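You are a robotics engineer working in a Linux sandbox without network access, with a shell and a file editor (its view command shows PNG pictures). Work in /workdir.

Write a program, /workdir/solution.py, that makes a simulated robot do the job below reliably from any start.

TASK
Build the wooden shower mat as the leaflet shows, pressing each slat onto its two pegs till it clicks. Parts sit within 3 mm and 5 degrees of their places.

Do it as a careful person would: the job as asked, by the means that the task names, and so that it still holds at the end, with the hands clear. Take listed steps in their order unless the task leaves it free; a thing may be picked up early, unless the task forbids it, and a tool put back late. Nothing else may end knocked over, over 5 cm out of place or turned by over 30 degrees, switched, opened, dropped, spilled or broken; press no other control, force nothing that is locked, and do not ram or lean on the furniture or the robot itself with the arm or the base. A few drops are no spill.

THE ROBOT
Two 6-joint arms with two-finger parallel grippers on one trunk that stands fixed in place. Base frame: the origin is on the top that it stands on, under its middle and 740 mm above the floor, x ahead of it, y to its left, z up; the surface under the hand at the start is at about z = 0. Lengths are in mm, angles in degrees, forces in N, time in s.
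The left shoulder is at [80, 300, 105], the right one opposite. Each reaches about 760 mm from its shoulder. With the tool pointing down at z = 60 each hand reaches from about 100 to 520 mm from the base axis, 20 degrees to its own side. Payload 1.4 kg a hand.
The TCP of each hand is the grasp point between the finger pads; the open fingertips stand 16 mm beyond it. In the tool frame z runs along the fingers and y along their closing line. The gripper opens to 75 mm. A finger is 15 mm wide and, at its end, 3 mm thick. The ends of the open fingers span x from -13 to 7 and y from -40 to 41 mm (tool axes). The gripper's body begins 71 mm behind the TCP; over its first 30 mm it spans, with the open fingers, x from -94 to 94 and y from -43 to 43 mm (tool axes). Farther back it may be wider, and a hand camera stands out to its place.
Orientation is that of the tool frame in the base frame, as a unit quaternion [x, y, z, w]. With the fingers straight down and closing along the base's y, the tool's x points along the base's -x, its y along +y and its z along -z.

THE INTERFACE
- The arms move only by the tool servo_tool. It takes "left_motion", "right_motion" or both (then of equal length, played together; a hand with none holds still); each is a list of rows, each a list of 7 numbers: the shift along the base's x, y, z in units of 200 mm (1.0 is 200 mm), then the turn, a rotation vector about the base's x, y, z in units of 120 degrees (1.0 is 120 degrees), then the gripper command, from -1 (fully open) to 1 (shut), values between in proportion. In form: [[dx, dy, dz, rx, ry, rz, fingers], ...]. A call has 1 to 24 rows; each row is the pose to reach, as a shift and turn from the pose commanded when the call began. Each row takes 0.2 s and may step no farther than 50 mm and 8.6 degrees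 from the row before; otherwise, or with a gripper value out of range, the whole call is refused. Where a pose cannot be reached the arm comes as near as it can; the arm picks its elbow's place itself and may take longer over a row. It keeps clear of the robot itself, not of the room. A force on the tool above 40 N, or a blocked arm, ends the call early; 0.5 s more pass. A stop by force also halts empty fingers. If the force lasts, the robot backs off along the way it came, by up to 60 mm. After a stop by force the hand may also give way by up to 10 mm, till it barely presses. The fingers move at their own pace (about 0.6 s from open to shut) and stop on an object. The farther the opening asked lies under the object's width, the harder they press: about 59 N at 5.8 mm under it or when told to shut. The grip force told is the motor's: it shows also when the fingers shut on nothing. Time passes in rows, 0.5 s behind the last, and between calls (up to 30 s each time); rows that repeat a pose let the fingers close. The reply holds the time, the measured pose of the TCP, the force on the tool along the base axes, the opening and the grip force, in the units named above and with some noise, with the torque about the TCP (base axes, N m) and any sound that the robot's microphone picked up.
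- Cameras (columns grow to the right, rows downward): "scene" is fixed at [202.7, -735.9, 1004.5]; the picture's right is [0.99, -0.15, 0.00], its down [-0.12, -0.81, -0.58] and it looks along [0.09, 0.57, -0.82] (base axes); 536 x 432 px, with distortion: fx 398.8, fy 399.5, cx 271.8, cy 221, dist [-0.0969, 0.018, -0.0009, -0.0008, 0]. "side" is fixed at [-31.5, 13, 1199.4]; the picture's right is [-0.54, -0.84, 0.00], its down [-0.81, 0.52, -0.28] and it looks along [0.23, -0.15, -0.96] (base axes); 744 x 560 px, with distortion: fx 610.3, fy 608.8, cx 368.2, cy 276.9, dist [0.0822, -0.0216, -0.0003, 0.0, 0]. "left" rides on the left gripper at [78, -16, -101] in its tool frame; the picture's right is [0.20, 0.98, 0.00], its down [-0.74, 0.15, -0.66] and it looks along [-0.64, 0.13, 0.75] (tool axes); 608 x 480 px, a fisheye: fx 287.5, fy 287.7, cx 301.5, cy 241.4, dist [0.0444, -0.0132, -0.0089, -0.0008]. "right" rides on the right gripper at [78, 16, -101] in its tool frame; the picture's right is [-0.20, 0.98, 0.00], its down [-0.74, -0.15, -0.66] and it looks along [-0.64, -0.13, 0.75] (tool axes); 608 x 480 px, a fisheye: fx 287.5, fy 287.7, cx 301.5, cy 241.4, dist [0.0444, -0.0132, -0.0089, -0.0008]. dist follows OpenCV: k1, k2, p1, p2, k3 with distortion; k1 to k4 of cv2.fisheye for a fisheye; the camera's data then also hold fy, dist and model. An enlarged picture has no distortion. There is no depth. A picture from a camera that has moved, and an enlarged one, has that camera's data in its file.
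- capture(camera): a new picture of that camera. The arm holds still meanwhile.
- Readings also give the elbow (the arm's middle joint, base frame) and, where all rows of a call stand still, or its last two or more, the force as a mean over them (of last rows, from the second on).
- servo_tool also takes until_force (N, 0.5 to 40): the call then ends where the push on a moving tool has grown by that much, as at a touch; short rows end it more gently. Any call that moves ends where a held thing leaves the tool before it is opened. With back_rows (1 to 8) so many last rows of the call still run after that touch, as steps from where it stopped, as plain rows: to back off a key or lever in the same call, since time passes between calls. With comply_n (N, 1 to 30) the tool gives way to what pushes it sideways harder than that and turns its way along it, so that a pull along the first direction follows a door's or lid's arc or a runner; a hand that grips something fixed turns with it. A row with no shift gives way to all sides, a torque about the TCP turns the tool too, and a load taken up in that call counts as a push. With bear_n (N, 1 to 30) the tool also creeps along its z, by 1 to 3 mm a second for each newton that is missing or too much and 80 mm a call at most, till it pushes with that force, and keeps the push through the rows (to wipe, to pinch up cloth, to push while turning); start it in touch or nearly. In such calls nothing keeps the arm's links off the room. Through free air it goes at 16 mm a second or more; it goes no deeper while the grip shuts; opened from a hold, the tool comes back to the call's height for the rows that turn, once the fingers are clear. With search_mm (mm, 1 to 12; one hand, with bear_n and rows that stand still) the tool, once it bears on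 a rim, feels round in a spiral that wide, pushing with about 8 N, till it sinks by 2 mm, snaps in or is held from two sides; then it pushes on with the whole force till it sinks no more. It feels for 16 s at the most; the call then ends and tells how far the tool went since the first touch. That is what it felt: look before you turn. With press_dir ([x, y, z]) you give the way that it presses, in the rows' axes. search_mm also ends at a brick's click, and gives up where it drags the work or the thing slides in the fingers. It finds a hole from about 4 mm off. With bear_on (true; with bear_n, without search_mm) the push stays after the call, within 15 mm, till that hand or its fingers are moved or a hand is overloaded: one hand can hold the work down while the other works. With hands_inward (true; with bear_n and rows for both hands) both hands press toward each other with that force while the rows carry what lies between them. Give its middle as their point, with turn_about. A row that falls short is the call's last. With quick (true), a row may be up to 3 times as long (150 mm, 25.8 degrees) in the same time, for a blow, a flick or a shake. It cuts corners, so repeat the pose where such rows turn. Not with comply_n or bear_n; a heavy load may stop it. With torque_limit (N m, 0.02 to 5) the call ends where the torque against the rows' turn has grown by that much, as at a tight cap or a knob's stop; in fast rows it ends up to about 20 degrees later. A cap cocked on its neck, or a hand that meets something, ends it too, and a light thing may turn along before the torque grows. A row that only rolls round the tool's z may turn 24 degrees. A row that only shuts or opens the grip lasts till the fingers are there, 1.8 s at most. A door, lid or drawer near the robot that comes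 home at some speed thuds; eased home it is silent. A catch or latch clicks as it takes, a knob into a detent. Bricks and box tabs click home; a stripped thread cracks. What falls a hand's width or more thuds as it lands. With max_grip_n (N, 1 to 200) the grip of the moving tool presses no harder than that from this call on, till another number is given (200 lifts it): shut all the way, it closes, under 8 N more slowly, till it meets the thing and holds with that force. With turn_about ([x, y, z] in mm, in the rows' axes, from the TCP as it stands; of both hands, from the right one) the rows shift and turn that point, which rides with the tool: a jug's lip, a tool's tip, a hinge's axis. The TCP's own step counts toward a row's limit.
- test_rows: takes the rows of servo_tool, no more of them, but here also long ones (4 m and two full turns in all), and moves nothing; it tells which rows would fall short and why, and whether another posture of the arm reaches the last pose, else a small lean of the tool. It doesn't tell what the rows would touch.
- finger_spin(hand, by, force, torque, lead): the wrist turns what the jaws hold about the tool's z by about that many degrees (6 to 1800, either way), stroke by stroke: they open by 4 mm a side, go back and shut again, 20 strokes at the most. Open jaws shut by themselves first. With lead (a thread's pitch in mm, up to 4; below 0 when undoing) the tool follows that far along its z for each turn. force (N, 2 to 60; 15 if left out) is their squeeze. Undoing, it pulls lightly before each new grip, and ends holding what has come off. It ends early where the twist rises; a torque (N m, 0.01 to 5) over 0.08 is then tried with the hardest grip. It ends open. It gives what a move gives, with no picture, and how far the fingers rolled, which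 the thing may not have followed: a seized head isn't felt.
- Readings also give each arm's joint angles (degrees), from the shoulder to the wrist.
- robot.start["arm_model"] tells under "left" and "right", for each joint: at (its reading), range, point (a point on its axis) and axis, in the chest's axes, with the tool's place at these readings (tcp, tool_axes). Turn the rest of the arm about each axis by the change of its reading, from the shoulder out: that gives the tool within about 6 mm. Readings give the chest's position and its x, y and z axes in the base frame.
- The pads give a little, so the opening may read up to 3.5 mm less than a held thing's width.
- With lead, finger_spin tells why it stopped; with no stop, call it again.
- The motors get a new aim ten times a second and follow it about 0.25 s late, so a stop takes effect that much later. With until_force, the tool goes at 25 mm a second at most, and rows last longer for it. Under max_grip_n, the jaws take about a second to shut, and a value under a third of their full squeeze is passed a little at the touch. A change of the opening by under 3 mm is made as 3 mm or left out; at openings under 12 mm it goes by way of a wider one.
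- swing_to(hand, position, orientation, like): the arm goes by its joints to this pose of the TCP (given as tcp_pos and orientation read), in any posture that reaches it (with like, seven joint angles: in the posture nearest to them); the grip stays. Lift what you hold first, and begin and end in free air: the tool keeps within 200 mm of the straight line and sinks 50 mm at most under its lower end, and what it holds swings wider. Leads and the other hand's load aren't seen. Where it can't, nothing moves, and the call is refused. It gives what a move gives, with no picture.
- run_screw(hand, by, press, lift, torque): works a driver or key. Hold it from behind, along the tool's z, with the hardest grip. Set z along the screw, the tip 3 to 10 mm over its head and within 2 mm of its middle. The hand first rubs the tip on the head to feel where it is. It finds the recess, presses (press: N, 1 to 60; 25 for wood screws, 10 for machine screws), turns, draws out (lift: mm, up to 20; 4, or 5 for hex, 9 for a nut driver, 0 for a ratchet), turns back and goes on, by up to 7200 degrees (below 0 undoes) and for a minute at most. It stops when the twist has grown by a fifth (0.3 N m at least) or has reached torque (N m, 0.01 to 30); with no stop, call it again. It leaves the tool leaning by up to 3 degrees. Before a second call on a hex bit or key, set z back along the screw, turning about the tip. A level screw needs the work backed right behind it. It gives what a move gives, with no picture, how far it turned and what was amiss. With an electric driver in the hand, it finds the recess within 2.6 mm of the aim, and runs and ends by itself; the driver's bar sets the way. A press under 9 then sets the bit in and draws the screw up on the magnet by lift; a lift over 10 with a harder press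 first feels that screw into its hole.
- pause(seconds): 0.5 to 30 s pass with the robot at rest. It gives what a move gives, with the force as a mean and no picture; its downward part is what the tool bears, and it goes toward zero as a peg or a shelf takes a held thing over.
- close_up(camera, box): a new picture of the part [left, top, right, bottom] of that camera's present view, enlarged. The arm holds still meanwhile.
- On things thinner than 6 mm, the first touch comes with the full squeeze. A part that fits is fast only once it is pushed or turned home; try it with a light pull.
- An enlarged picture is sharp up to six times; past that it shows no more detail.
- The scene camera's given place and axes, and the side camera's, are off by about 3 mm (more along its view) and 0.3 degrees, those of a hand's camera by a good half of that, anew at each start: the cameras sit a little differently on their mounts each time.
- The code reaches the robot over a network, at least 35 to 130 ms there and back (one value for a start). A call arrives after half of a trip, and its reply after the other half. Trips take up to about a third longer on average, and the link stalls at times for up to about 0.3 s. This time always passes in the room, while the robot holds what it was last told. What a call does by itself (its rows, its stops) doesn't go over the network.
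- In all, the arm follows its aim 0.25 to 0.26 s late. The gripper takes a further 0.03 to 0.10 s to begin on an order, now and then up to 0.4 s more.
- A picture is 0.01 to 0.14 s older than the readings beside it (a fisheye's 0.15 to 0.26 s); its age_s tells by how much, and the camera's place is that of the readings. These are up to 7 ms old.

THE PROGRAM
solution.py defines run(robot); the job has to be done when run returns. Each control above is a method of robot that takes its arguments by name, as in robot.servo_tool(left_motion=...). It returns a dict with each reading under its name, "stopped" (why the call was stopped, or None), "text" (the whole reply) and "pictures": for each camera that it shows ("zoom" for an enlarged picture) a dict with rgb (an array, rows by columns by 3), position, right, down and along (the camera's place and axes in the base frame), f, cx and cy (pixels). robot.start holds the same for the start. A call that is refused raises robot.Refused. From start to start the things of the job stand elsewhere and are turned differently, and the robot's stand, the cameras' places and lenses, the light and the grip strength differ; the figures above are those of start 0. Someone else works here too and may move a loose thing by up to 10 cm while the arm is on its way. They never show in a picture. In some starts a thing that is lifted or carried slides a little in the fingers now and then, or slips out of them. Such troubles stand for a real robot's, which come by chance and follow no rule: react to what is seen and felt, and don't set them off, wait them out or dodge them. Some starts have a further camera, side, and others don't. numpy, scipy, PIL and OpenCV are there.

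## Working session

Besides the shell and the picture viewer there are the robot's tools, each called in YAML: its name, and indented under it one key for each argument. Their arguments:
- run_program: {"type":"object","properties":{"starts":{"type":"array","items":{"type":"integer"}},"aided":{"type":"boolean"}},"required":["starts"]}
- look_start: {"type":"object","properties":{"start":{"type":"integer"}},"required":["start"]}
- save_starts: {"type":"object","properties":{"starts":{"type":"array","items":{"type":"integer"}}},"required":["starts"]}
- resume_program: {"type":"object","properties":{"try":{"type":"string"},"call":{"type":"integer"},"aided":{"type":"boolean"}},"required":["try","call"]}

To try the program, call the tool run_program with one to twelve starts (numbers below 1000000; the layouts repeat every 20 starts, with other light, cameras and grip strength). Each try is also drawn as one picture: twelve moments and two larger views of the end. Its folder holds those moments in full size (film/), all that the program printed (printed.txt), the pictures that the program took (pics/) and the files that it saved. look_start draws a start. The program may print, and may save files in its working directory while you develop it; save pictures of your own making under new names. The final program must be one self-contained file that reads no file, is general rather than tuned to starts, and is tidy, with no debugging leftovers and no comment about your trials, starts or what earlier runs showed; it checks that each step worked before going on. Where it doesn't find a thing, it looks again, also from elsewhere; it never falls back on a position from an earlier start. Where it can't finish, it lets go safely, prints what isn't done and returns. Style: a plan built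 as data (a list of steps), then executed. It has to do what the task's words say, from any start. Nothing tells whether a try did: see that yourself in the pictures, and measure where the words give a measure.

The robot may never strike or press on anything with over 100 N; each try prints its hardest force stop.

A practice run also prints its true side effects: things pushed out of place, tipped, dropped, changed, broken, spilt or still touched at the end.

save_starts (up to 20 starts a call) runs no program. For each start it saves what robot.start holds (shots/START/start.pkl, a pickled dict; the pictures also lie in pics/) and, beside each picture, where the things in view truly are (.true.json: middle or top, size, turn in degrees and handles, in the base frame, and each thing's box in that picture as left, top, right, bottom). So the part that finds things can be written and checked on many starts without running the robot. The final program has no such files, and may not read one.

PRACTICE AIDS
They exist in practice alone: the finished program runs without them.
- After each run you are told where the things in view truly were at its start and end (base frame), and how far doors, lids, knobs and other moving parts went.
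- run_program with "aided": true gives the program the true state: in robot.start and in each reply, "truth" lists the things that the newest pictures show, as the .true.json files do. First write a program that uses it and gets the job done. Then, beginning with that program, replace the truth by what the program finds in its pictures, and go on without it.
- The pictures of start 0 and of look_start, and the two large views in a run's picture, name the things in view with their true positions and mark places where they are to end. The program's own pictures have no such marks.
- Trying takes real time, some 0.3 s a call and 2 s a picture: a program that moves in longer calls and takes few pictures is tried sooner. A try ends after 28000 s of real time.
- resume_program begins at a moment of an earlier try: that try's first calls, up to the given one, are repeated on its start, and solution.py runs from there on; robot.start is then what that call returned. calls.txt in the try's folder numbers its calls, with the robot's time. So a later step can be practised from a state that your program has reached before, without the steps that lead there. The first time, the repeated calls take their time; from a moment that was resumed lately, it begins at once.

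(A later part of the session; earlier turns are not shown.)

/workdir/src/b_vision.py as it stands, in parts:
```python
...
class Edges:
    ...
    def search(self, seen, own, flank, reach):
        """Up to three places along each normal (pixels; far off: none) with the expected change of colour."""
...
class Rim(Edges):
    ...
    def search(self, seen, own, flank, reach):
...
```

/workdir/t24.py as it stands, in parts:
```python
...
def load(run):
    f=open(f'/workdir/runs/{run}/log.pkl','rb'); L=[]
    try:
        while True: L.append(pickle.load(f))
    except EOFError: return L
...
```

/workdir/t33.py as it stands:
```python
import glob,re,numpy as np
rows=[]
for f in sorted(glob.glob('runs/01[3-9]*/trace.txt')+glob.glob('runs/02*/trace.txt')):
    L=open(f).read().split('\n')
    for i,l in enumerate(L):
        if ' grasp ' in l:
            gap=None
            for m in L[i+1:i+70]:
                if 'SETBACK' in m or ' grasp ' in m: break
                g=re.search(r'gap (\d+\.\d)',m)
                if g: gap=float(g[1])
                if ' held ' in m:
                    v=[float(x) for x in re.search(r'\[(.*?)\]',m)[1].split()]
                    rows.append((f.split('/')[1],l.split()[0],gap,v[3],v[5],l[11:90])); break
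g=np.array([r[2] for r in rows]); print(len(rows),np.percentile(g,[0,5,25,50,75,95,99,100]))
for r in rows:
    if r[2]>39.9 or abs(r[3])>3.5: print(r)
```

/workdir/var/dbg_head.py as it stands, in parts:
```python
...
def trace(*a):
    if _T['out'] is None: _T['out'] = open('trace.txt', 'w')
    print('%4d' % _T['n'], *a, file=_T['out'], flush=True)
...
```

```bash
cd /workdir && cat build.sh src/dbg_*.py tr.sh; sed -n 1,110p src/b_vision.py
```

```text
#!/bin/bash
# build.sh -> dev build with tracing; drop -> with test drops; resume -> for resume_program (resume.json); final -> tidy build
cd /workdir
if [ "$1" = final ]; then cat src/[a-z]_*.py | grep -v '#DBG' > solution.py
else cat src/a_geom.py src/dbg_head.py src/[b-z]_*.py $([ "$1" = drop ] && echo src/dbg_drop.py) src/dbg_tail.py $([ "$1" = resume ] && echo src/dbg_resume.py) > solution.py; fi
python -m py_compile solution.py && wc -l solution.py


_carry, _seat = Job.carry, Job.seat
_rng = np.random.default_rng(int(os.getcwd().split('start')[-1]) if 'start' in os.getcwd() else 0)
_tested = set()
def _seat_with_drop(self, arm, step):
    if step not in _tested:
        _tested.add(step)
        if _rng.random() < 0.4:
            end = placing(arm, self.place(step), arm.held.pose, self.bench)[1]
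            goal = arm.posture_for(raised(end @ inverse(arm.held.pose), HOVER))[0]
            f = min(_rng.uniform(0.1, 1.15), 1)
            arm.travel(arm.angles + f * (goal - arm.angles), self.bench.overshoot)
            trace('TESTDROP', round(f, 2), (arm.true_tool() @ arm.held.pose)[:3, 3])
            arm.held = None; arm.grip(48)
            raise Setback('test drop')
    _seat(self, arm, step)
Job.seat = _seat_with_drop


import pickle, time, os, traceback
np.set_printoptions(precision=1, suppress=True, linewidth=220)
_T = {'n': 0, 'pic': 0, 'out': None, 'show': None, 't0': time.time()}
def PICTURE(): return 'c%d' % _T['n']
def trace(*a):
    if _T['out'] is None: _T['out'] = open('trace.txt', 'w')
    print('%4d' % _T['n'], *a, file=_T['out'], flush=True)
def show(view, fit, tag=''):
    if _T['show']: _T['show'](view, fit, tag)
def extra(reply):
    known = ('clock', 'left', 'right', 'chest')
    return [l for l in reply['text'].split('\n') if not l.startswith(known) or 'short' in l or 'reach' in l] or ''


def _resumed(robot):
    import json
    cfg = json.load(open('/workdir/resume.json'))
    first = pickle.load(open(f"/workdir/runs/{cfg['log']}/log.pkl", 'rb'))[2]
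    first['pictures'] = {c: dict(p, rgb=cv2.imdecode(p['rgb'], 1)) for c, p in first['pictures'].items()}
    robot.start = dict(first, **{k: v for k, v in robot.start.items() if k != 'pictures'})
    robot = Rec(robot)
    job = Job(robot)
    for arm in job.arms:
        arm.adrift, arm.opening = True, min(arm.gap, 75)
    job.bench.seated = [(seat_pose(s.quarter, s.across), s.colour) for s in PLAN[:cfg['done']]]
    left = PLAN[cfg['done']:cfg['done'] + cfg['more']]
    while left and job.attempt([step for step in PLAN[PLAN.index(left[0]):] if step.colour == left[0].colour]):
        trace('DONE', left.pop(0))
    job.finish()
    print('left', left)
run = _resumed


class Rec:
    def __init__(s, robot):
        s.robot = robot; s.file = open('log.pkl', 'wb'); s.start = robot.start; s.Refused = robot.Refused
        s.put(('start', {}, s.pack(robot.start)))
    def put(s, item): pickle.dump(item, s.file); s.file.flush()
    def pack(s, r):
        r = dict(r); r['pictures'] = {c: dict(p, rgb=cv2.imencode('.png', p['rgb'], [cv2.IMWRITE_PNG_COMPRESSION, 1])[1]) for c, p in r['pictures'].items()}
        return r
    def __getattr__(s, n):
        def f(**k):
            _T['n'] += 1
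            t = time.time()
            try: r = getattr(s.robot, n)(**k)
            except s.Refused as e:
                s.put((n, k, str(e))); raise
            _T[n] = np.add(_T.get(n, 0), (1, time.time() - t))
            s.put((n, k, s.pack(r))); return r
        return f
_run = run
def run(robot):
    robot = Rec(robot)
    trace('cwd', os.getcwd())
    try: _run(robot)
    finally:
        trace('real', round(time.time() - _T['t0']), 'cpu', round(time.process_time()), {k: _T.get(k) for k in ('servo_tool', 'capture', 'close_up')})
#!/bin/bash
# tr.sh RUN : one line per slat
python - "$@" <<'P'
import sys,re
for run in sys.argv[1:]:
    print('==',run); line=''
    for l in open(f'/workdir/runs/{run}/trace.txt'):
        n=l[:4].strip(); t=l[5:].rstrip(); nums=lambda s:[float(x) for x in re.findall(r'-?\d+\.?\d*',s)]
        if t.startswith('grasp'): line+=f"{n} {t[6]}{t[t.index('('):t.index(')')+1].replace(' ','')}{t[t.index(')')+2:t.index(')')+4]} "
        elif t.startswith('at '): line+='a' if t.startswith('at 20') else 'g'
        elif t.startswith('steer'): v=nums(t); line+=(' s' if v[0]>20 else f' {(v[1]**2+v[2]**2)**.5:.1f}')
        elif t.startswith('on pegs'): v=nums(t); line+=f' P({v[0]:.0f},{v[1]:.0f},{v[2]:.0f})'
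        elif t.startswith('pressed'): line+=' F'+t[8:]
        elif t.startswith('inspect'): v=nums(t); line+=f' I({v[1]},{(v[2]**2+v[3]**2)**.5:.1f},{v[4]:.1f})'
        elif 'NOT PLACED' in t: line+=f' NP{n}'
        elif t.startswith('  held'):
            v=nums(t)
            if v[1]<0.8 or max(map(abs,v[2:8]))>3: line+=f' H{n}({v[0]:.0f},{v[1]}:{v[2]:.0f},{v[4]:.0f},{v[6]:.0f})'
        elif t.startswith('TESTDROP'): line+=' D'+t[9:].replace(' ',',').replace(',,',',')
        elif t.startswith('SETBACK'): print(line,'!!',n,t[8:70]); line=''
        elif t.startswith('DONE'): print(line,t[18:21],t.split('=')[2][0]); line=''
        elif t.startswith('real'): print(line,n,t)
P


# ---------------------------------------------------------------- the kit (mm, in the grid's frame)

SLAT, ON_EDGE = np.array([140.0, 40.0, 16.0]), np.array([140.0, 16.0, 40.0])
BOARD_TOP, BAR_TOP, PEG_TOP, STOP_TOP = 12.0, 18.0, 28.0, 18.5
HOME_HEIGHT = 26.8      # of the middle of a slat that has clicked
ON_PEGS = PEG_TOP + SLAT[2] / 2 - HOME_HEIGHT     # how much higher it is when it lies on top of its pegs
BOARD_HALF = (165.0, 430.0)
LEAFLET_HALF = 250.0
PEG_RADIUS, PEG_OFFSET = 4.4, 45.0
COLOURS = {"cream": (190, 158, 110), "orange": (165, 93, 48), "brown": (72, 48, 38),
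           "board": (125, 128, 118), "bar": (54, 54, 54), "peg": (205, 200, 190),
           "stop": (200, 158, 50), "table": (190, 172, 142), "other": (40, 40, 40)}
MATERIALS = list(COLOURS)
WOODS, OTHER = MATERIALS[:3], MATERIALS.index("other")


def box(frame, size, material):
    return frame, np.asarray(size, float) / 2, MATERIALS.index(material)


def block(x, y, length, width, low, high, material, yaw=0.0):
    return box(flat_pose(0, 0, 0, yaw) @ pose((x, y, (low + high) / 2)), (length, width, high - low), material)


def moved(frame, boxes):
    return [(frame @ own, half, material) for own, half, material in boxes]


def materials_of(boxes):
    """The boxes' materials by their numbers; the number -1 stands for none of them."""
    return np.array([material for _, _, material in boxes] + [OTHER])


def distance_to(boxes, points):
    """The least distance from any of the points to any of the boxes; below zero if one lies inside."""
    least = np.inf
    for frame, half, _ in boxes:
        beyond = np.abs((points - frame[:3, 3]) @ frame[:3, :3]) - half
        least = min(least, (np.linalg.norm(np.maximum(beyond, 0), axis=1) + np.minimum(beyond.max(1), 0)).min())
    return least


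def near(boxes, frame, radius):
    return [one for one in boxes if distance_to([one], frame[None, :3, 3]) < radius]


def slat_model(colour, size=SLAT):
    """A slat that lies flat or stands on its edge; either way its top is as high in its frame."""
    return [box(pose((0, 0, (SLAT[2] - size[2]) / 2)), size, colour)]


def seat_pose(quarter, across):
    """Where a slat sits when it is home."""
    return flat_pose(0, 0, 0, 90 * quarter) @ pose((76, across, HOME_HEIGHT))


def grid_model():
    boxes = [block(0, 0, 304, 6, BOARD_TOP, BAR_TOP, "bar", yaw) for yaw in (0, 90)]
    for yaw in (0, 90, 180, 270):
        boxes.append(block(149, 0, 6, 304, BOARD_TOP, BAR_TOP, "bar", yaw))
        boxes += [block(x, 76, 16, 152, BOARD_TOP, BAR_TOP, "bar", yaw) for x in (31, 121)]
        boxes += [block(76, y, 152, 6, BOARD_TOP, BAR_TOP - 1, "bar", yaw) for y in (26, 76, 126)]
    return boxes


def stop_model():
    return [block(157, y, 8, length, BOARD_TOP, STOP_TOP, "stop", yaw)
            for yaw in (0, 90, 180, 270) for y, length in ((0, 36), (142, 38), (-142, 38))]


def board_model():
    return [block(0, 0, 2 * BOARD_HALF[0], 2 * BOARD_HALF[1], 0, BOARD_TOP, "board"),
            block(0, 0, 3000, 3000, -20, 0, "table")]


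def leaflet_model():
    """The room behind the grid that is left to the leaflet, which leans back there."""
    return [box(pose((270, 0, 133), turn((0, -54, 0))), (326, 2 * LEAFLET_HALF, 4), "other")]


PEGS = np.array([apply(seat_pose(quarter, across), (along, 0, 0))[:2]
                 for quarter in range(4) for across in (26, 76, 126) for along in (-PEG_OFFSET, PEG_OFFSET)])


def peg_model():
    return [block(x, y, 2 * PEG_RADIUS, 2 * PEG_RADIUS, BAR_TOP, PEG_TOP, "peg") for x, y in PEGS]


# ---------------------------------------------------------------- pictures

def features(rgb):
    """Brightness and two hues on a log scale, where light and colour cast only add a constant."""
    red, green, blue = np.moveaxis(np.log(np.asarray(rgb, np.float32) + 10), -1, 0)
    return np.stack([(red + green + blue) / 6, 1.5 * (red - green), green - blue], -1)


LOOKS = features(list(COLOURS.values()))
FINGER = np.array([(x, y, z) for z, xs, ys in ((18, (-6, 7), (-1.5, 5)), (-7, (-30, 8), (-1.5, 10)),
                                               (-62, (-62, 10), (-1.5, 31)))
                   for x in xs for y in ys], float)


class View:
    """A picture with its camera's pose; for a hand's camera, with the parts that the hand hides."""

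    def __init__(self, picture, tool=None, gap=None):
        self.rgb = picture["rgb"]
        self.image = features(cv2.GaussianBlur(self.rgb.astype(np.float32), (0, 0), 0.7))
```

```bash
cd /workdir && grep -n "pop" runs/*/trace.txt | cut -c1-260; echo; awk '$1>=196 && $1<=224' runs/022_start300/trace.txt | cut -c1-230
```

```text
runs/013_start32/trace.txt:615: 330   send left 9 cmd-q [ 0.1  2.2 -0.2  0.6  0.1  0.5] F [-9.0, 5.0, 3.0] gap 39.4  ['heard: pop']
runs/013_start32/trace.txt:618: 331 on pegs [-0.1  0.3  2.4 -0.8 -0.9 -0.1] pop
runs/013_start32/trace.txt:620: 332 pressed 16 16 popsnap
runs/022_start300/trace.txt:405: 218   send right 5 cmd-q [ 0.3  0.4 -0.3 -0.1  0.6  0.8] F [-0.4, -4.2, 1.2] gap 42.3 stopped in row 1 (right hand): the force on the tool passed its limit at 43 N (the readings are from after the stop); the commanded pose is n

 196   send right 4 cmd-q [ 0.2 -2.4  0.   0.   0.2 -0.1] F [8.4, -5.3, -0.1] gap 58.5  
 196     step [ 0.  -0.4  0.   0.   0.   0. ] short [ 0. -0.  0. -0.  0. -0.] miss [-0.3 -0.2  1.3  1.4 -1.   0.1] sag [ 0.2 -0.6 -0.2  0.1  0.  -0. ] play [0.5 1.7 1.1 1.5 0.9 0.8]
 197   look right c197 344 0.93 [ 0.2  0.3 -1.9  0.2  0.3  0. ] spread [0.3 0.2 0.2 0.1 0.2 0.1] 
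 197   track 165 0.91 [-0.4 -0.2  0.3  0.1  0.5  0. ] spread [0.4 0.2 0.3 0.9 0.2 0.2]
 197 at 0 [ 0.4 -0.1 -1.1  0.7 -1.7  0.6]
 198   send right 5 cmd-q [ 0.1 -0.7 -0.2  0.2 -0.1 -0.1] F [2.0, -1.2, -0.8] gap 41.4  
 199   send right 7 cmd-q [ 0.2 -0.2 -1.7  1.4  0.1 -0. ] F [-7.0, 4.9, -3.8] gap 41.4  
 199     step [ 0.   0.  -5.8  5.8  0.   0. ] short [ 0.   0.  -0.4 -0.2  0.   0. ] miss [-1.6  0.9  1.6 -0.   0.1  0. ] sag [ 0.2 -0.6 -0.4  0.   0.  -0. ] play [0.5 1.7 1.2 1.4 0.9 0.8]
 200   look right c200 342 0.91 [ 1.  -2.   2.4 -0.2 -0.1  0.2] spread [0.4 0.4 0.4 0.1 0.2 0.1] 
 200   held 133 1.0 [ -0.1   0.4   0.3 -12.2  -0.1   6.1] still 0.45
 201   send right 24 cmd-q [ 0.4 -1.4  0.6 -1.3  1.3  1. ] F [5.9, 5.7, 1.5] gap 41.4  
 202   look right c202 1260 0.96 [-1.9 -1.4 -1.7 -1.2  0.3  0.4] spread [0.1 0.1 0.1 0.  0.1 0. ] 
 202   held 117 0.9 [ 0.4 -1.3  0.2  0.  -0.1  0.4] still 0.9
 203   send right 8 cmd-q [-0.7  1.4  0.3 -1.  -0.1 -0.4] F [-1.8, 1.1, 3.5] gap 41.4  
 203     step [-0.5  1.8  3.9 -6.   0.   0. ] short [-0.4  0.3 -0.6  0.4 -0.  -0. ] miss [-1.5  0.6 -1.   0.1 -0.4  0.2] sag [ 0.1 -0.5 -0.5  0.2  0.  -0. ] play [0.6 1.8 1.1 1.3 0.9 0.8]
 204   send right 3 cmd-q [ 0.1 -0.5 -0.4  0.1  1.4 -0.1] F [-0.5, 0.1, -0.8] gap 41.4  
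 204     step [0.  0.  0.  0.  0.5 0. ] short [ 0.   0.   0.  -0.   0.4 -0. ] miss [-0.8  0.6 -0.2  0.1 -0.5  0.1] sag [ 0.1 -0.5 -0.5  0.2  0.2 -0. ] play [0.6 1.8 1.1 1.3 1.  0.8]
 205   send right 5 cmd-q [-0.1 -0.5  0.6 -1.3  1.  -0.1] F [3.4, 3.7, 1.9] gap 41.4  
 205     step [ 0.   0.   2.3 -3.3  0.3  0. ] short [-0.   0.   0.1 -0.2 -0.1 -0. ] miss [-0.3  0.2  0.9 -0.3 -0.8  0. ] sag [ 0.1 -0.5 -0.5  0.1  0.1 -0. ] play [0.6 1.8 1.1 1.4 1.  0.8]
 206   look right c206 1017 0.97 [ 0.   0.5  0.9  0.1 -0.2 -0.1] spread [0.1 0.1 0.1 0.  0.1 0. ] 
 206   held 107 0.88 [ 0.4  0.4 -0.7 -0.5 -0.2 -0.5] still 0.88
 206 steer 14 [-1.1  0.6  2.5  0.1 -1.   0.7]
 207   send right 4 cmd-q [ 0.   1.2 -0.7  0.4  1.4  1. ] F [-2.7, -4.8, 0.1] gap 41.1  
 207     step [0.  0.6 0.  0.  0.5 0.7] short [-0.  -0.  -0.   0.   0.3  0.3] miss [-0.9  0.4 -1.2 -0.3 -0.9  0.4] sag [ 0.1 -0.5 -0.5  0.1  0.2  0.1] play [0.6 1.8 1.1 1.4 1.  0.8]
 208   send right 3 cmd-q [ 0.1 -0.5 -0.3 -0.1  1.3  0.9] F [1.3, 0.9, -0.9] gap 41.1  
 208     step [0.  0.  0.  0.  0.3 0.3] short [ 0.  -0.   0.  -0.   0.1 -0. ] miss [-0.   0.3 -0.3 -0.3 -1.2  0. ] sag [ 0.1 -0.5 -0.5  0.1  0.2  0.1] play [0.6 1.8 1.1 1.4 1.1 0.8]
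 209   look right c209 976 0.96 [ 0.  -0.5 -1.  -0.   0.   0. ] spread [0.1 0.1 0.1 0.  0.1 0. ] 
 209   held 115 0.86 [ 0.4  0.1  0.1  0.3  1.  -0. ] still 0.86
 209 steer 14 [ 0.1 -0.1 -1.2 -0.7 -0.2 -0.3]
 210   send right 9 cmd-q [-0.1  2.  -0.5  0.6  0.3  0.2] F [-3.4, -5.2, 1.5] gap 41.1  
 211   look right c211 745 0.94 [ 0.4 -0.2  0.6  0.1 -0.2 -0.2] spread [0.1 0.1 0.1 0.  0.1 0.1] 
 211   held 121 0.98 [-0.8  0.  -0.5 -0.4 -0.8 -0. ] still 0.98
 211 on pegs [ 0.2  0.2  2.  -1.1 -0.3  0.2] 
 212   send right 4 cmd-q [-0.3  0.9  2.  -1.1 -3.1  0.5] F [1.4, 4.9, 9.6] gap 41.1  
 213   send right 3 cmd-q [-0.3  1.7  2.6 -1.2 -4.1  0.8] F [1.3, 2.3, 11.7] gap 41.1  
 214   send right 3 cmd-q [-0.3  2.4  3.  -1.1 -5.1  1. ] F [0.9, 1.9, 15.2] gap 41.1  
 215   send right 3 cmd-q [-0.4  3.2  3.5 -1.1 -6.1  1.2] F [2.1, 4.0, 19.7] gap 41.1  
 216   send right 3 cmd-q [-0.   4.2  3.8 -0.8 -6.4  1.7] F [1.4, 0.2, 21.8] gap 41.1  ['heard: snap']
 216 pressed 32 22 snap
 217   send right 6 cmd-q [ 0.1 -0.6 -0.5  0.4  0.4  0.2] F [-0.7, -1.6, -3.2] gap 41.1  
 218   send right 5 cmd-q [ 0.3  0.4 -0.3 -0.1  0.6  0.8] F [-0.4, -4.2, 1.2] gap 42.3 stopped in row 1 (right hand): the force on the tool passed its limit at 43 N (the readings are from after the stop); the commanded pose is now
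 218 DONE Step(colour='orange', quarter=2, across=76)
 219   send right 24 cmd-q [-0.6 -1.7 -1.9  2.  -1.9 -1.2] F [1.4, 0.8, -5.2] gap 46.5  ['stops so far: 1, the hardest at 43 N']
 220   send right 12 cmd-q [-1.  -1.4 -2.2  1.9 -1.9 -1.4] F [2.5, -0.1, -5.4] gap 46.5  ['stops so far: 1, the hardest at 43 N']
 221   send right 5 cmd-q [-0.1 -0.6 -0.5  0.3  0.1  0.2] F [-1.0, -2.2, 1.8] gap 46.5  ['stops so far: 1, the hardest at 43 N']
 222   send left 17 cmd-q [ 0.3  1.2  0.5 -0.9 -1.1  0.8] F [-1.4, 1.3, 2.8] gap 46.2  ['stops so far: 1, the hardest at 43 N']
 223   look left c223 296 0.73 [ 1.8  0.4  3.8 -0.7 -0.2 -0.2] spread [0.3 0.6 0.6 0.3 0.1 0.1] 
 223   loose b 212,-486,18 y174 t33 e123 | b 429,-375,18 y75 t0 e77 | b 451,166,20 y180 t0 e78 | b 290,242,19 y0 t1 e93 | o 498,273,19 y2 t0 e184 | o 248,349,21 y49 t1 e150
 223 grasp left (13, -8) 58 3.0 [247.5 348.8  21.4] tilt 1 middle [-0.5 -1.5]
 224   send left 5 cmd-q [ 0.  -0.4 -0.3  0.1 -0.2 -0.2] F [2.2, 2.1, -0.2] gap 58.2  ['stops so far: 1, the hardest at 43 N']
```

```bash
cd /workdir && awk '$1>=318 && $1<=342' runs/013_start32/trace.txt | cut -c1-230; ./tr.sh 013_start32; ls runs/016_start103 runs/022_start300; grep -il "pop" runs/*/calls.txt runs/*/printed.txt
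```

```text
 318   send left 5 cmd-q [ 0.1 -0.5 -0.3  0.1  0.1  0.3] F [-2.3, 0.5, 0.3] gap 39.4  
 319   send left 7 cmd-q [ 0.1 -2.1 -1.6  1.5 -0.   0.1] F [-1.1, -0.3, -6.8] gap 39.4  
 319     step [ 0.  -1.3 -4.   5.4  0.   0. ] short [ 0.  -0.   0.2 -0.1 -0.  -0. ] miss [ 0.8  0.1  0.9 -0.1 -0.1 -0. ] sag [ 0.  -0.6 -0.2  0.  -0.   0.1] play [0.5 1.5 1.5 1.5 1.1 0.9]
 320   look left c320 389 0.87 [-0.   0.4  0.3 -0.1  0.7 -0.4] spread [0.3 0.2 0.2 0.1 0.2 0.1] 
 320   held 101 1.0 [-0.2  0.1 -0.4 -0.2 -0.7  0.1] still 1.0
 321   send left 7 cmd-q [ 0.6  1.2 -1.6  1.8  1.3  1.5] F [-11.2, 4.7, -4.3] gap 39.4  
 322   look left c322 690 0.89 [ 1.2  1.4  2.  -0.4  0.  -0.2] spread [0.2 0.2 0.2 0.1 0.2 0.1] 
 322   held 88 0.98 [ 0.1 -0.1 -0.3 -0.1  0.1 -0.1] still 0.98
 323   send left 8 cmd-q [ 0.1 -0.7  0.8 -1.2 -1.1  1.2] F [6.3, -2.2, 2.0] gap 39.4  
 323     step [ 0.   0.   6.5 -6.6 -0.3  0.7] short [ 0.  -0.  -0.5  0.3 -0.   0.1] miss [-0.8  1.8 -2.3 -1.1 -0.1  0. ] sag [ 0.  -0.6 -0.4  0.1 -0.1  0.2] play [0.5 1.5 1.3 1.5 1.1 0.9]
 324   send left 3 cmd-q [ 0.1 -0.6 -1.2  0.1 -1.2  0.1] F [-6.1, 1.6, -4.8] gap 39.4  
 324     step [ 0.  -0.  -0.3  0.  -0.3  0. ] short [ 0.  -0.   0.6 -0.  -0.1 -0. ] miss [ 2.9 -0.5  1.5 -1.7 -0.8  0.1] sag [ 0.  -0.6 -0.2  0.1 -0.1  0.2] play [0.5 1.5 1.2 1.5 1.1 0.9]
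 325   send left 6 cmd-q [ 0.   1.3 -0.3  0.2 -1.3  0.2] F [-5.4, 1.6, 0.0] gap 39.4  
 325     step [ 0.   1.8 -0.   0.  -0.2  0. ] short [-0.   0.4 -0.   0.  -0.1 -0. ] miss [ 0.8  0.2  2.  -0.8  1.4  0.1] sag [ 0.  -0.5 -0.2  0.1 -0.1  0.2] play [0.5 1.6 1.2 1.5 1.1 0.9]
 326   send left 4 cmd-q [ 0.   0.9 -0.2  0.2 -0.2  0.2] F [-6.0, 2.5, -0.4] gap 39.4  
 326     step [0.  0.3 0.  0.  0.  0. ] short [ 0.  -0.2 -0.   0.  -0.   0. ] miss [ 0.7  0.6 -1.1 -0.6  1.7  0.1] sag [ 0.  -0.6 -0.2  0.1 -0.1  0.2] play [0.5 1.6 1.2 1.5 1.1 0.9]
 327   send left 3 cmd-q [ 0.1 -0.5 -0.  -0.1 -1.   0.1] F [-0.2, -0.9, -1.4] gap 39.4  
 327     step [ 0.   0.   0.   0.  -0.2  0. ] short [ 0.   0.   0.  -0.   0.3 -0. ] miss [ 0.4 -0.1 -0.2 -1.   1.9  0.2] sag [ 0.  -0.6 -0.2  0.1 -0.   0.2] play [0.5 1.6 1.2 1.5 1.  0.9]
 328   send left 3 cmd-q [ 0.5 -0.5 -0.3  0.2  1.2  0.8] F [0.0, 2.2, -1.5] gap 39.4  
 328     step [0.7 0.  0.  0.  1.7 0.3] short [ 0.   0.  -0.   0.   0.2 -0.3] miss [ 0.2 -0.7 -0.5  0.2  1.2  0.2] sag [ 0.  -0.6 -0.2  0.1  0.   0.1] play [0.5 1.6 1.2 1.5 1.1 0.9]
 329   look left c329 443 0.74 [-1.   1.1 -0.6  0.2  0.6  0.1] spread [0.1 0.2 0.2 0.1 0.2 0.1] 
 329   held 102 0.96 [-0.2 -0.1 -0.3  0.  -0.1  0.2] still 0.96
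 329 steer 14 [-0.9  0.4 -0.8  0.4  1.7  0.2]
 330   send left 9 cmd-q [ 0.1  2.2 -0.2  0.6  0.1  0.5] F [-9.0, 5.0, 3.0] gap 39.4  ['heard: pop']
 331   look left c331 385 0.76 [ 0.1 -1.1  0.4  0.2 -0.5  0.1] spread [0.1 0.2 0.2 0.1 0.1 0.1] 
 331   held 112 0.97 [-0.3  0.2 -0.3  0.  -0.8 -0. ] still 0.97
 331 on pegs [-0.1  0.3  2.4 -0.8 -0.9 -0.1] pop
 332   send left 4 cmd-q [ 0.1  1.9  2.6 -1.6  0.7  0.3] F [8.7, -3.7, 13.2] gap 39.2  ['heard: snap']
 332 pressed 16 16 popsnap
 333   send left 4 cmd-q [ 0.2 -1.   0.6 -0.6  0.1  0.3] F [0.3, 0.2, -0.4] gap 39.2  
 334   send left 5 cmd-q [ 0.1 -0.7  0.  -0.   0.1  0.2] F [-2.1, 0.6, -2.6] gap 46.2  
 335   send left 6 cmd-q [ 0.1 -1.9 -0.2  1.3 -0.9  0.1] F [6.0, -3.0, -1.8] gap 46.2  
 335     step [ 0.  -2.2 -0.   0.6 -0.4  0. ] short [ 0.   0.2 -0.  -0.3  0.1  0. ] miss [-1.2  0.7  0.9 -1.  -0.6 -0.1] sag [ 0.  -0.5 -0.2  0.   0.1  0.1] play [0.5 1.5 1.2 1.4 1.1 0.9]
 336   send left 5 cmd-q [ 0.1 -0.5 -1.2  1.3  0.   0.1] F [-4.3, 2.4, -4.2] gap 46.2  
 336     step [ 0.  -0.  -7.3  7.8  0.   0. ] short [ 0.  -0.   0.2 -0.1 -0.  -0. ] miss [ 0.8  0.7  0.6 -0.8 -0.2  0. ] sag [ 0.  -0.5 -0.1 -0.   0.1  0.1] play [0.5 1.5 1.2 1.4 1.1 0.9]
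 337   look left c337 693 0.89 [ 0.6 -1.9 -0.6  0.2 -0.5  0. ] spread [0.2 0.2 0.2 0.1 0.1 0.1] 
 337 inspect 134 0.95 [-0.1  0.1  1.6  0.4 -0.2 -0.1] brown
 337 DONE Step(colour='brown', quarter=0, across=126)
 338   send left 17 cmd-q [-0.5  0.7 -0.2  0.6 -1.3 -1. ] F [-10.2, -7.9, -3.2] gap 46.2  
 339   look left c339 225 0.91 [-0.2  1.5 -0.1  0.1  0.1  0.2] spread [0.6 0.2 0.7 0.1 0.3 0.1] 
 339   loose b 288,-422,21 y94 t10 e92 | b 432,-298,18 y1 t2 e140 | b 391,446,15 y180 t27 e167 | c 135,342,13 y90 t20 e57
 339 grasp left (0, 8) 52 2.7 [391.5 446.4  14.6] middle [ 0.8  1.1 -0.3  0.9  1. ]
 340   send left 5 cmd-q [-0.2 -0.3 -0.3  0.2  0.2  0.3] F [-2.7, -2.2, -2.5] gap 52.1  
 341   send left 13 cmd-q [ 0.4 -0.3  0.9 -1.1  1.1  0.8] F [3.9, 3.5, 2.3] gap 52.1  
 341     step [ 0.9 -0.   8.9 -9.5  1.6  1.1] short [-0.1  0.  -0.2  0.2 -0.  -0.1] miss [ 0.6 -0.2 -0.1 -0.4  0.7 -0. ] sag [ 0.  -0.5 -0.2  0.1  0.1  0. ] play [0.5 1.5 1.1 1.3 1.1 0.8]
 342   look left c342 189 0.91 [-2.3 -0.6  0.2 -0.8  0.1 -0.1] spread [0.3 0.1 0.5 0.1 0.3 0.1] 
 342   track 173 0.98 [-0.   0.   0.1 -0.3 -0.   0.1] spread [0.2 0.2 0.4 1.3 0.4 0.2]
 342 at 20 [ 1.7  0.8 -0.4  0.9 -0.8  0.3]
== 013_start32
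24 l(0,8)58 ag 0.6 P(-0,-0,2) F16 18 snap I(0.99,0.3,0.3) cre 0
55 l(13,0)58 ag 1.7 0.6 P(-0,-0,2) F20 16 snap I(1.0,0.1,-0.6) cre 1
92 r(13,-8)58 aag 2.3 1.7 0.6 P(-0,-0,1) F16 15 snap I(0.98,0.1,-0.2) cre 2
132 r(0,8)58 ag 1.1 P(0,0,2) F28 21 snap I(0.87,0.3,0.4) cre 3
166 r(-13,8)58 aag 1.8 0.7 P(-0,-0,1) F20 11 snap I(0.99,0.4,0.7) ora 3
207 r(13,0)58 ag 1.6 1.0 P(-0,0,2) F24 18 snap I(0.91,0.4,0.9) ora 2
247 l(0,0)58 ag 2.6 0.4 P(-0,-0,1) F20 18 snap I(0.98,0.2,-0.2) ora 1
280 l(0,8)58 ag 0.9 P(0,-1,2) F16 10 snap I(0.97,0.7,2.4) ora 0
309 l(0,8)58 ag 1.0 P(-0,0,2) F16 16 popsnap I(0.95,0.1,1.6) bro 0
339 l(0,8)52 ag NP349 0.5 H360(99,0.91:-0,-4,-3) P(0,0,6) H362(104,0.88:2,3,3) P(1,0,2) F12 10 snap I(0.86,0.9,-0.0) bro 1
372 r(0,0)58 ag H385(112,0.97:0,3,-1) 1.3 1.2 1.4 1.5 P(2,1,3) F28 22 snap I(0.94,1.1,2.4) bro 2
407 r(0,8)58 ag 2.6 0.7 P(1,1,0) F24 16 snap I(0.96,0.5,-0.3) bro 3
 442 real 1253 cpu 56 {'servo_tool': array([ 325. , 1066.3]), 'capture': array([111. , 120.2]), 'close_up': array([6., 6.])}
runs/016_start103:
calls.txt
film
film.png
pics
printed.txt
solution.py

runs/022_start300:
calls.txt
film
film.png
log.pkl
pics
printed.txt
solution.py
trace.txt
```

```bash
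cd /workdir && grep -oh "heard: [^']*" runs/*/trace.txt | sort | uniq -c; grep -h "pressed" runs/*/trace.txt | awk '{print $5}' | sort | uniq -c; grep -c "did not stay" runs/*/printed.txt | grep -v ":0"; python - <<'E'
import pickle
f=open('runs/022_start300/log.pkl','rb'); n=0
while True:
    it=pickle.load(f)
    if n in (217,218):
        print(n,it[0],it[1]); print(it[2]['text']); print({k:v for k,v in it[2].items() if k in('heard','stopped')})
    if n==218: break
    n+=1
E
python t33.py 2>&1 | tail -25
```

```text
      2 heard: pop
    486 heard: snap
     28 
      1 popsnap
    457 snap
217 servo_tool {'right_motion': [[0.036808432141703804, 0.00929512874653156, 0.041285074863517936, 0.0020437396132321553, -0.01773041370743233, 0.002518130071250152, 1.0], [0.0725914384721996, 0.017515086991583217, 0.08435513199888135, 0.003984568784570615, -0.035468693386064405, 0.004652438857297645, 1.0], [0.10727770268295941, 0.024599155376054255, 0.12915303924588473, 0.005823486868403471, -0.05320672163890192, 0.006400854928969443, 1.0], [0.14079763961920846, 0.03048847607447726, 0.175616957199083, 0.0075615470992699135, -0.07093615455342468, 0.00776138467680315, 1.0], [0.17308341086528897, 0.03512616569520105, 0.22368044572580373, 0.00919988019003336, -0.08864855733142166, 0.008732092719467486, 1.0], [0.17308341086528897, 0.03512616569520105, 0.22368044572580373, 0.00919988019003336, -0.08864855733142166, 0.008732092719467486, 1.0]]}
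clock: 401.6
left_tcp_pos: [102.4, 532.1, 149.2]
left_orientation: [-0.597, 0.802, 0.021, 0.028]
left_ft_force: [0.3, -1.0, 0.2]
left_ft_torque: [0.03, 0.01, -0.02]
left_finger_gap: 46.2
left_grasp_force: 0.0
left_joint angles: [-78.9, -1.8, 0.0, 100.4, 77.4, 89.6, -5.6]
left_elbow: [62.0, 311.1, 369.0]
right_tcp_pos: [275.3, -110.7, 41.7]
right_orientation: [-0.019, 0.972, -0.103, 0.211]
right_ft_force: [-0.7, -1.6, -3.2]
right_ft_torque: [0.63, -0.2, 0.08]
right_finger_gap: 41.1
right_grasp_force: 58.0
right_joint angles: [50.4, 5.6, 0.0, 118.3, 48.7, 116.2, 46.4]
right_elbow: [88.8, -265.1, 368.0]
right joints allow a turn about the tool's z of: [70.0, -180.0]
chest position: [0.0, -0.0, 105.1]
chest axes: [[1.0, 0.0, 0.0], [0.0, 1.0, 0.0], [0.0, 0.0, 1.0]]
{'stopped': None}
218 servo_tool {'right_motion': [[0.00068580230431877, 0.0037027716581596337, -0.00327795020676092, 0.0013306049145882903, 0.0008438112061052862, 0.0011016313032101116, np.float64(-0.22666666666666657)], [0.00068580230431877, 0.0037027716581596337, -0.00327795020676092, 0.0013306049145882903, 0.0008438112061052862, 0.0011016313032101116, np.float64(-0.22666666666666657)], [0.00068580230431877, 0.0037027716581596337, -0.00327795020676092, 0.0013306049145882903, 0.0008438112061052862, 0.0011016313032101116, np.float64(-0.22666666666666657)], [0.00068580230431877, 0.0037027716581596337, -0.00327795020676092, 0.0013306049145882903, 0.0008438112061052862, 0.0011016313032101116, np.float64(-0.22666666666666657)], [0.00068580230431877, 0.0037027716581596337, -0.00327795020676092, 0.0013306049145882903, 0.0008438112061052862, 0.0011016313032101116, np.float64(-0.22666666666666657)]]}
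clock: 402.5
left_tcp_pos: [102.3, 532.1, 149.2]
left_orientation: [-0.597, 0.802, 0.021, 0.028]
left_ft_force: [0.3, -0.7, -0.3]
left_ft_torque: [0.04, -0.02, -0.02]
left_finger_gap: 46.2
left_grasp_force: 0.1
left_joint angles: [-78.9, -1.8, 0.0, 100.4, 77.4, 89.6, -5.6]
left_elbow: [62.0, 311.1, 369.0]
right_tcp_pos: [276.0, -110.7, 46.9]
right_orientation: [-0.022, 0.972, -0.097, 0.213]
right_ft_force: [-0.4, -4.2, 1.2]
right_ft_torque: [-0.08, 0.07, 0.07]
right_finger_gap: 42.3
right_grasp_force: 0.1
right_joint angles: [50.1, 4.5, 0.0, 118.2, 48.8, 115.8, 45.5]
right_elbow: [86.2, -268.9, 368.0]
right joints allow a turn about the tool's z of: [70.0, -170.0]
chest position: [0.0, -0.0, 105.1]
chest axes: [[1.0, 0.0, 0.0], [0.0, 1.0, 0.0], [0.0, 0.0, 1.0]]
heard: pop
stops so far: 1, the hardest at 43 N
stopped in row 1 (right hand): the force on the tool passed its limit at 43 N (the readings are from after the stop); the commanded pose is now the measured one
{'stopped': 'stopped in row 1 (right hand): the force on the tool passed its limit at 43 N (the readings are from after the stop); the commanded pose is now the measured one', 'heard': 'pop'}
508 [ 0.    39.    39.2   39.3   39.4   39.5   41.023 41.4  ]
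('013_start20', '156', 41.1, -0.3, 1.0, 'right (26, -23) 58 9.9 [ 517.9 -508.4   12.8] middle [ 0.  -0.2]')
('014_start51', '256', 41.1, 9.4, -2.8, 'left (0, 15) 52 5.1 [230.9 541.3  14.9] middle [-2.9 -3.4 -3.6]')
('015_start59', '206', 39.4, -5.1, 1.8, 'right (0, 29) 58 10.1 [458.5 -61.9  32.1] middle [ 0.1  0.1 -0.1  0.5 -0.5]')
('015_start75', '24', 39.5, -5.6, 2.3, 'left (0, 22) 52 10.0 [528.7 534.2  20.3] middle []')
('018_start200', '184', 41.1, -10.9, 4.4, 'right (-13, 22) 58 10.2 [ 521.3 -505.7   10.8] middle [-0.9 -0.9 -1. ]')
('022_start300', '186', 41.4, -12.2, 6.1, 'right (-13, 22) 58 9.4 [ 520.1 -509.1   10.9] tilt 18 middle [0.4 0.1 0.3]')
('022_start307', '391', 41.4, 0.1, 0.7, 'right (0, -8) 58 2.1 [ 215.9 -471.4   22.6] tilt 14 middle [-0.4 -0.4 -0.1 -0.2')
('022_start320', '196', 41.3, -12.0, 4.9, 'right (-13, 22) 58 10.3 [ 523.1 -512.1   10.2] tilt 20 middle [1.  1.2 1.2]')
('022_start337', '277', 40.0, 0.1, 0.3, 'left (0, 8) 58 4.6 [242.9 446.6  13.7] tilt 24 middle [-0.4 -0.3  0. ]')
```

```bash
cd /workdir && python - <<'E'
import glob,re,collections
for f in sorted(glob.glob('runs/*/trace.txt')):
    held=False; gaps=[]; start=None
    for l in open(f):
        t=l[5:]
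        if t.startswith('  held') and not held: held=True; gaps=[last]; start=l[:4]
        m=re.search(r'gap ([\d.]+)',t)
        if m:
            last=float(m[1])
            if held: gaps.append(last)
        if held and (t.startswith('pressed') or t.startswith('SETBACK') or t.startswith('inspect')):
            held=False
            g=[x for x in gaps if 35<x<45]
            if g and max(g)>39.8: print(f.split('/')[1],start,g,t[:40].strip())
E
```

```text
013_start20  168 [41.1, 41.1, 41.1, 41.1, 41.1, 41.2, 41.2, 41.1, 41.2, 41.1, 41.2, 41.1, 41.1, 41.1, 41.1, 41.1, 41.1, 40.6, 39.9, 39.8, 39.8, 39.8, 39.8, 39.8, 39.8, 39.8, 39.8, 39.8, 39.8, 39.8, 39.8, 39.8, 39.8, 39.8, 39.8, 39.8, 39.8, 39.8, 39.8, 39.8, 39.8, 39.8, 39.8, 39.8, 39.8, 39.8, 39.8, 39.8, 39.8, 39.8, 39.8, 39.8, 39.8, 39.8, 39.8, 39.8, 39.8, 39.8, 39.8, 39.6, 39.6, 39.6, 39.6, 39.6, 39.6, 39.6, 39.6, 39.6, 39.6, 39.6, 39.6, 39.6, 39.6, 39.6, 39.6, 39.6, 39.6, 39.6, 39.6, 39.6, 39.6] SETBACK the slat did not go onto its peg
014_start51  268 [41.1, 40.7, 40.7, 40.7, 40.7, 40.7, 40.7, 40.7, 40.7, 39.2, 39.2] pressed 16 16 snap
015_start56  268 [39.4, 39.4, 39.4, 39.4, 39.4, 39.4, 39.4, 39.4, 39.4, 39.4, 39.4, 39.4, 40.0] pressed 38 28 snap
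015_start75  356 [39.9, 39.9, 39.9, 39.9, 39.9, 39.9, 39.9, 39.9, 39.9, 39.9, 39.9, 39.5] pressed 20 13 snap
018_start200  199 [41.1, 39.3, 39.3, 39.3, 39.3, 39.3, 39.3, 39.3] pressed 16 10 snap
022_start300  200 [41.4, 41.4, 41.4, 41.4, 41.4, 41.1, 41.1, 41.1, 41.1, 41.1, 41.1, 41.1, 41.1] pressed 32 22 snap
022_start300  429 [39.9, 39.6, 39.6, 39.6, 39.6, 39.6, 39.6, 39.6, 39.6, 39.6, 39.6, 39.6, 39.6, 39.6, 39.6, 39.6, 39.6, 39.6, 39.6, 39.6, 39.6, 39.6, 39.6, 39.6, 39.6, 39.6, 39.6, 39.6, 39.6, 39.6, 39.6, 39.6, 39.6, 39.6, 39.6, 39.6, 39.6] pressed 20 14 snap
022_start307  401 [41.4, 41.4, 41.4, 41.4, 41.4, 41.4, 41.4, 41.4, 41.1, 41.1, 39.4, 39.4, 39.4] pressed 20 18 snap
022_start320  207 [41.3, 41.3, 41.3, 41.3, 41.3, 41.3, 41.3, 41.3, 41.3, 41.3, 41.3, 41.3, 41.3, 41.0] pressed 20 14 snap
022_start337  289 [40.0, 40.0, 40.0, 40.0, 39.7, 39.7, 39.7, 39.7, 39.7, 39.7, 39.7, 39.7, 39.7, 39.7, 39.4, 39.4, 39.4, 39.4, 39.4] pressed 35 24 snap
```

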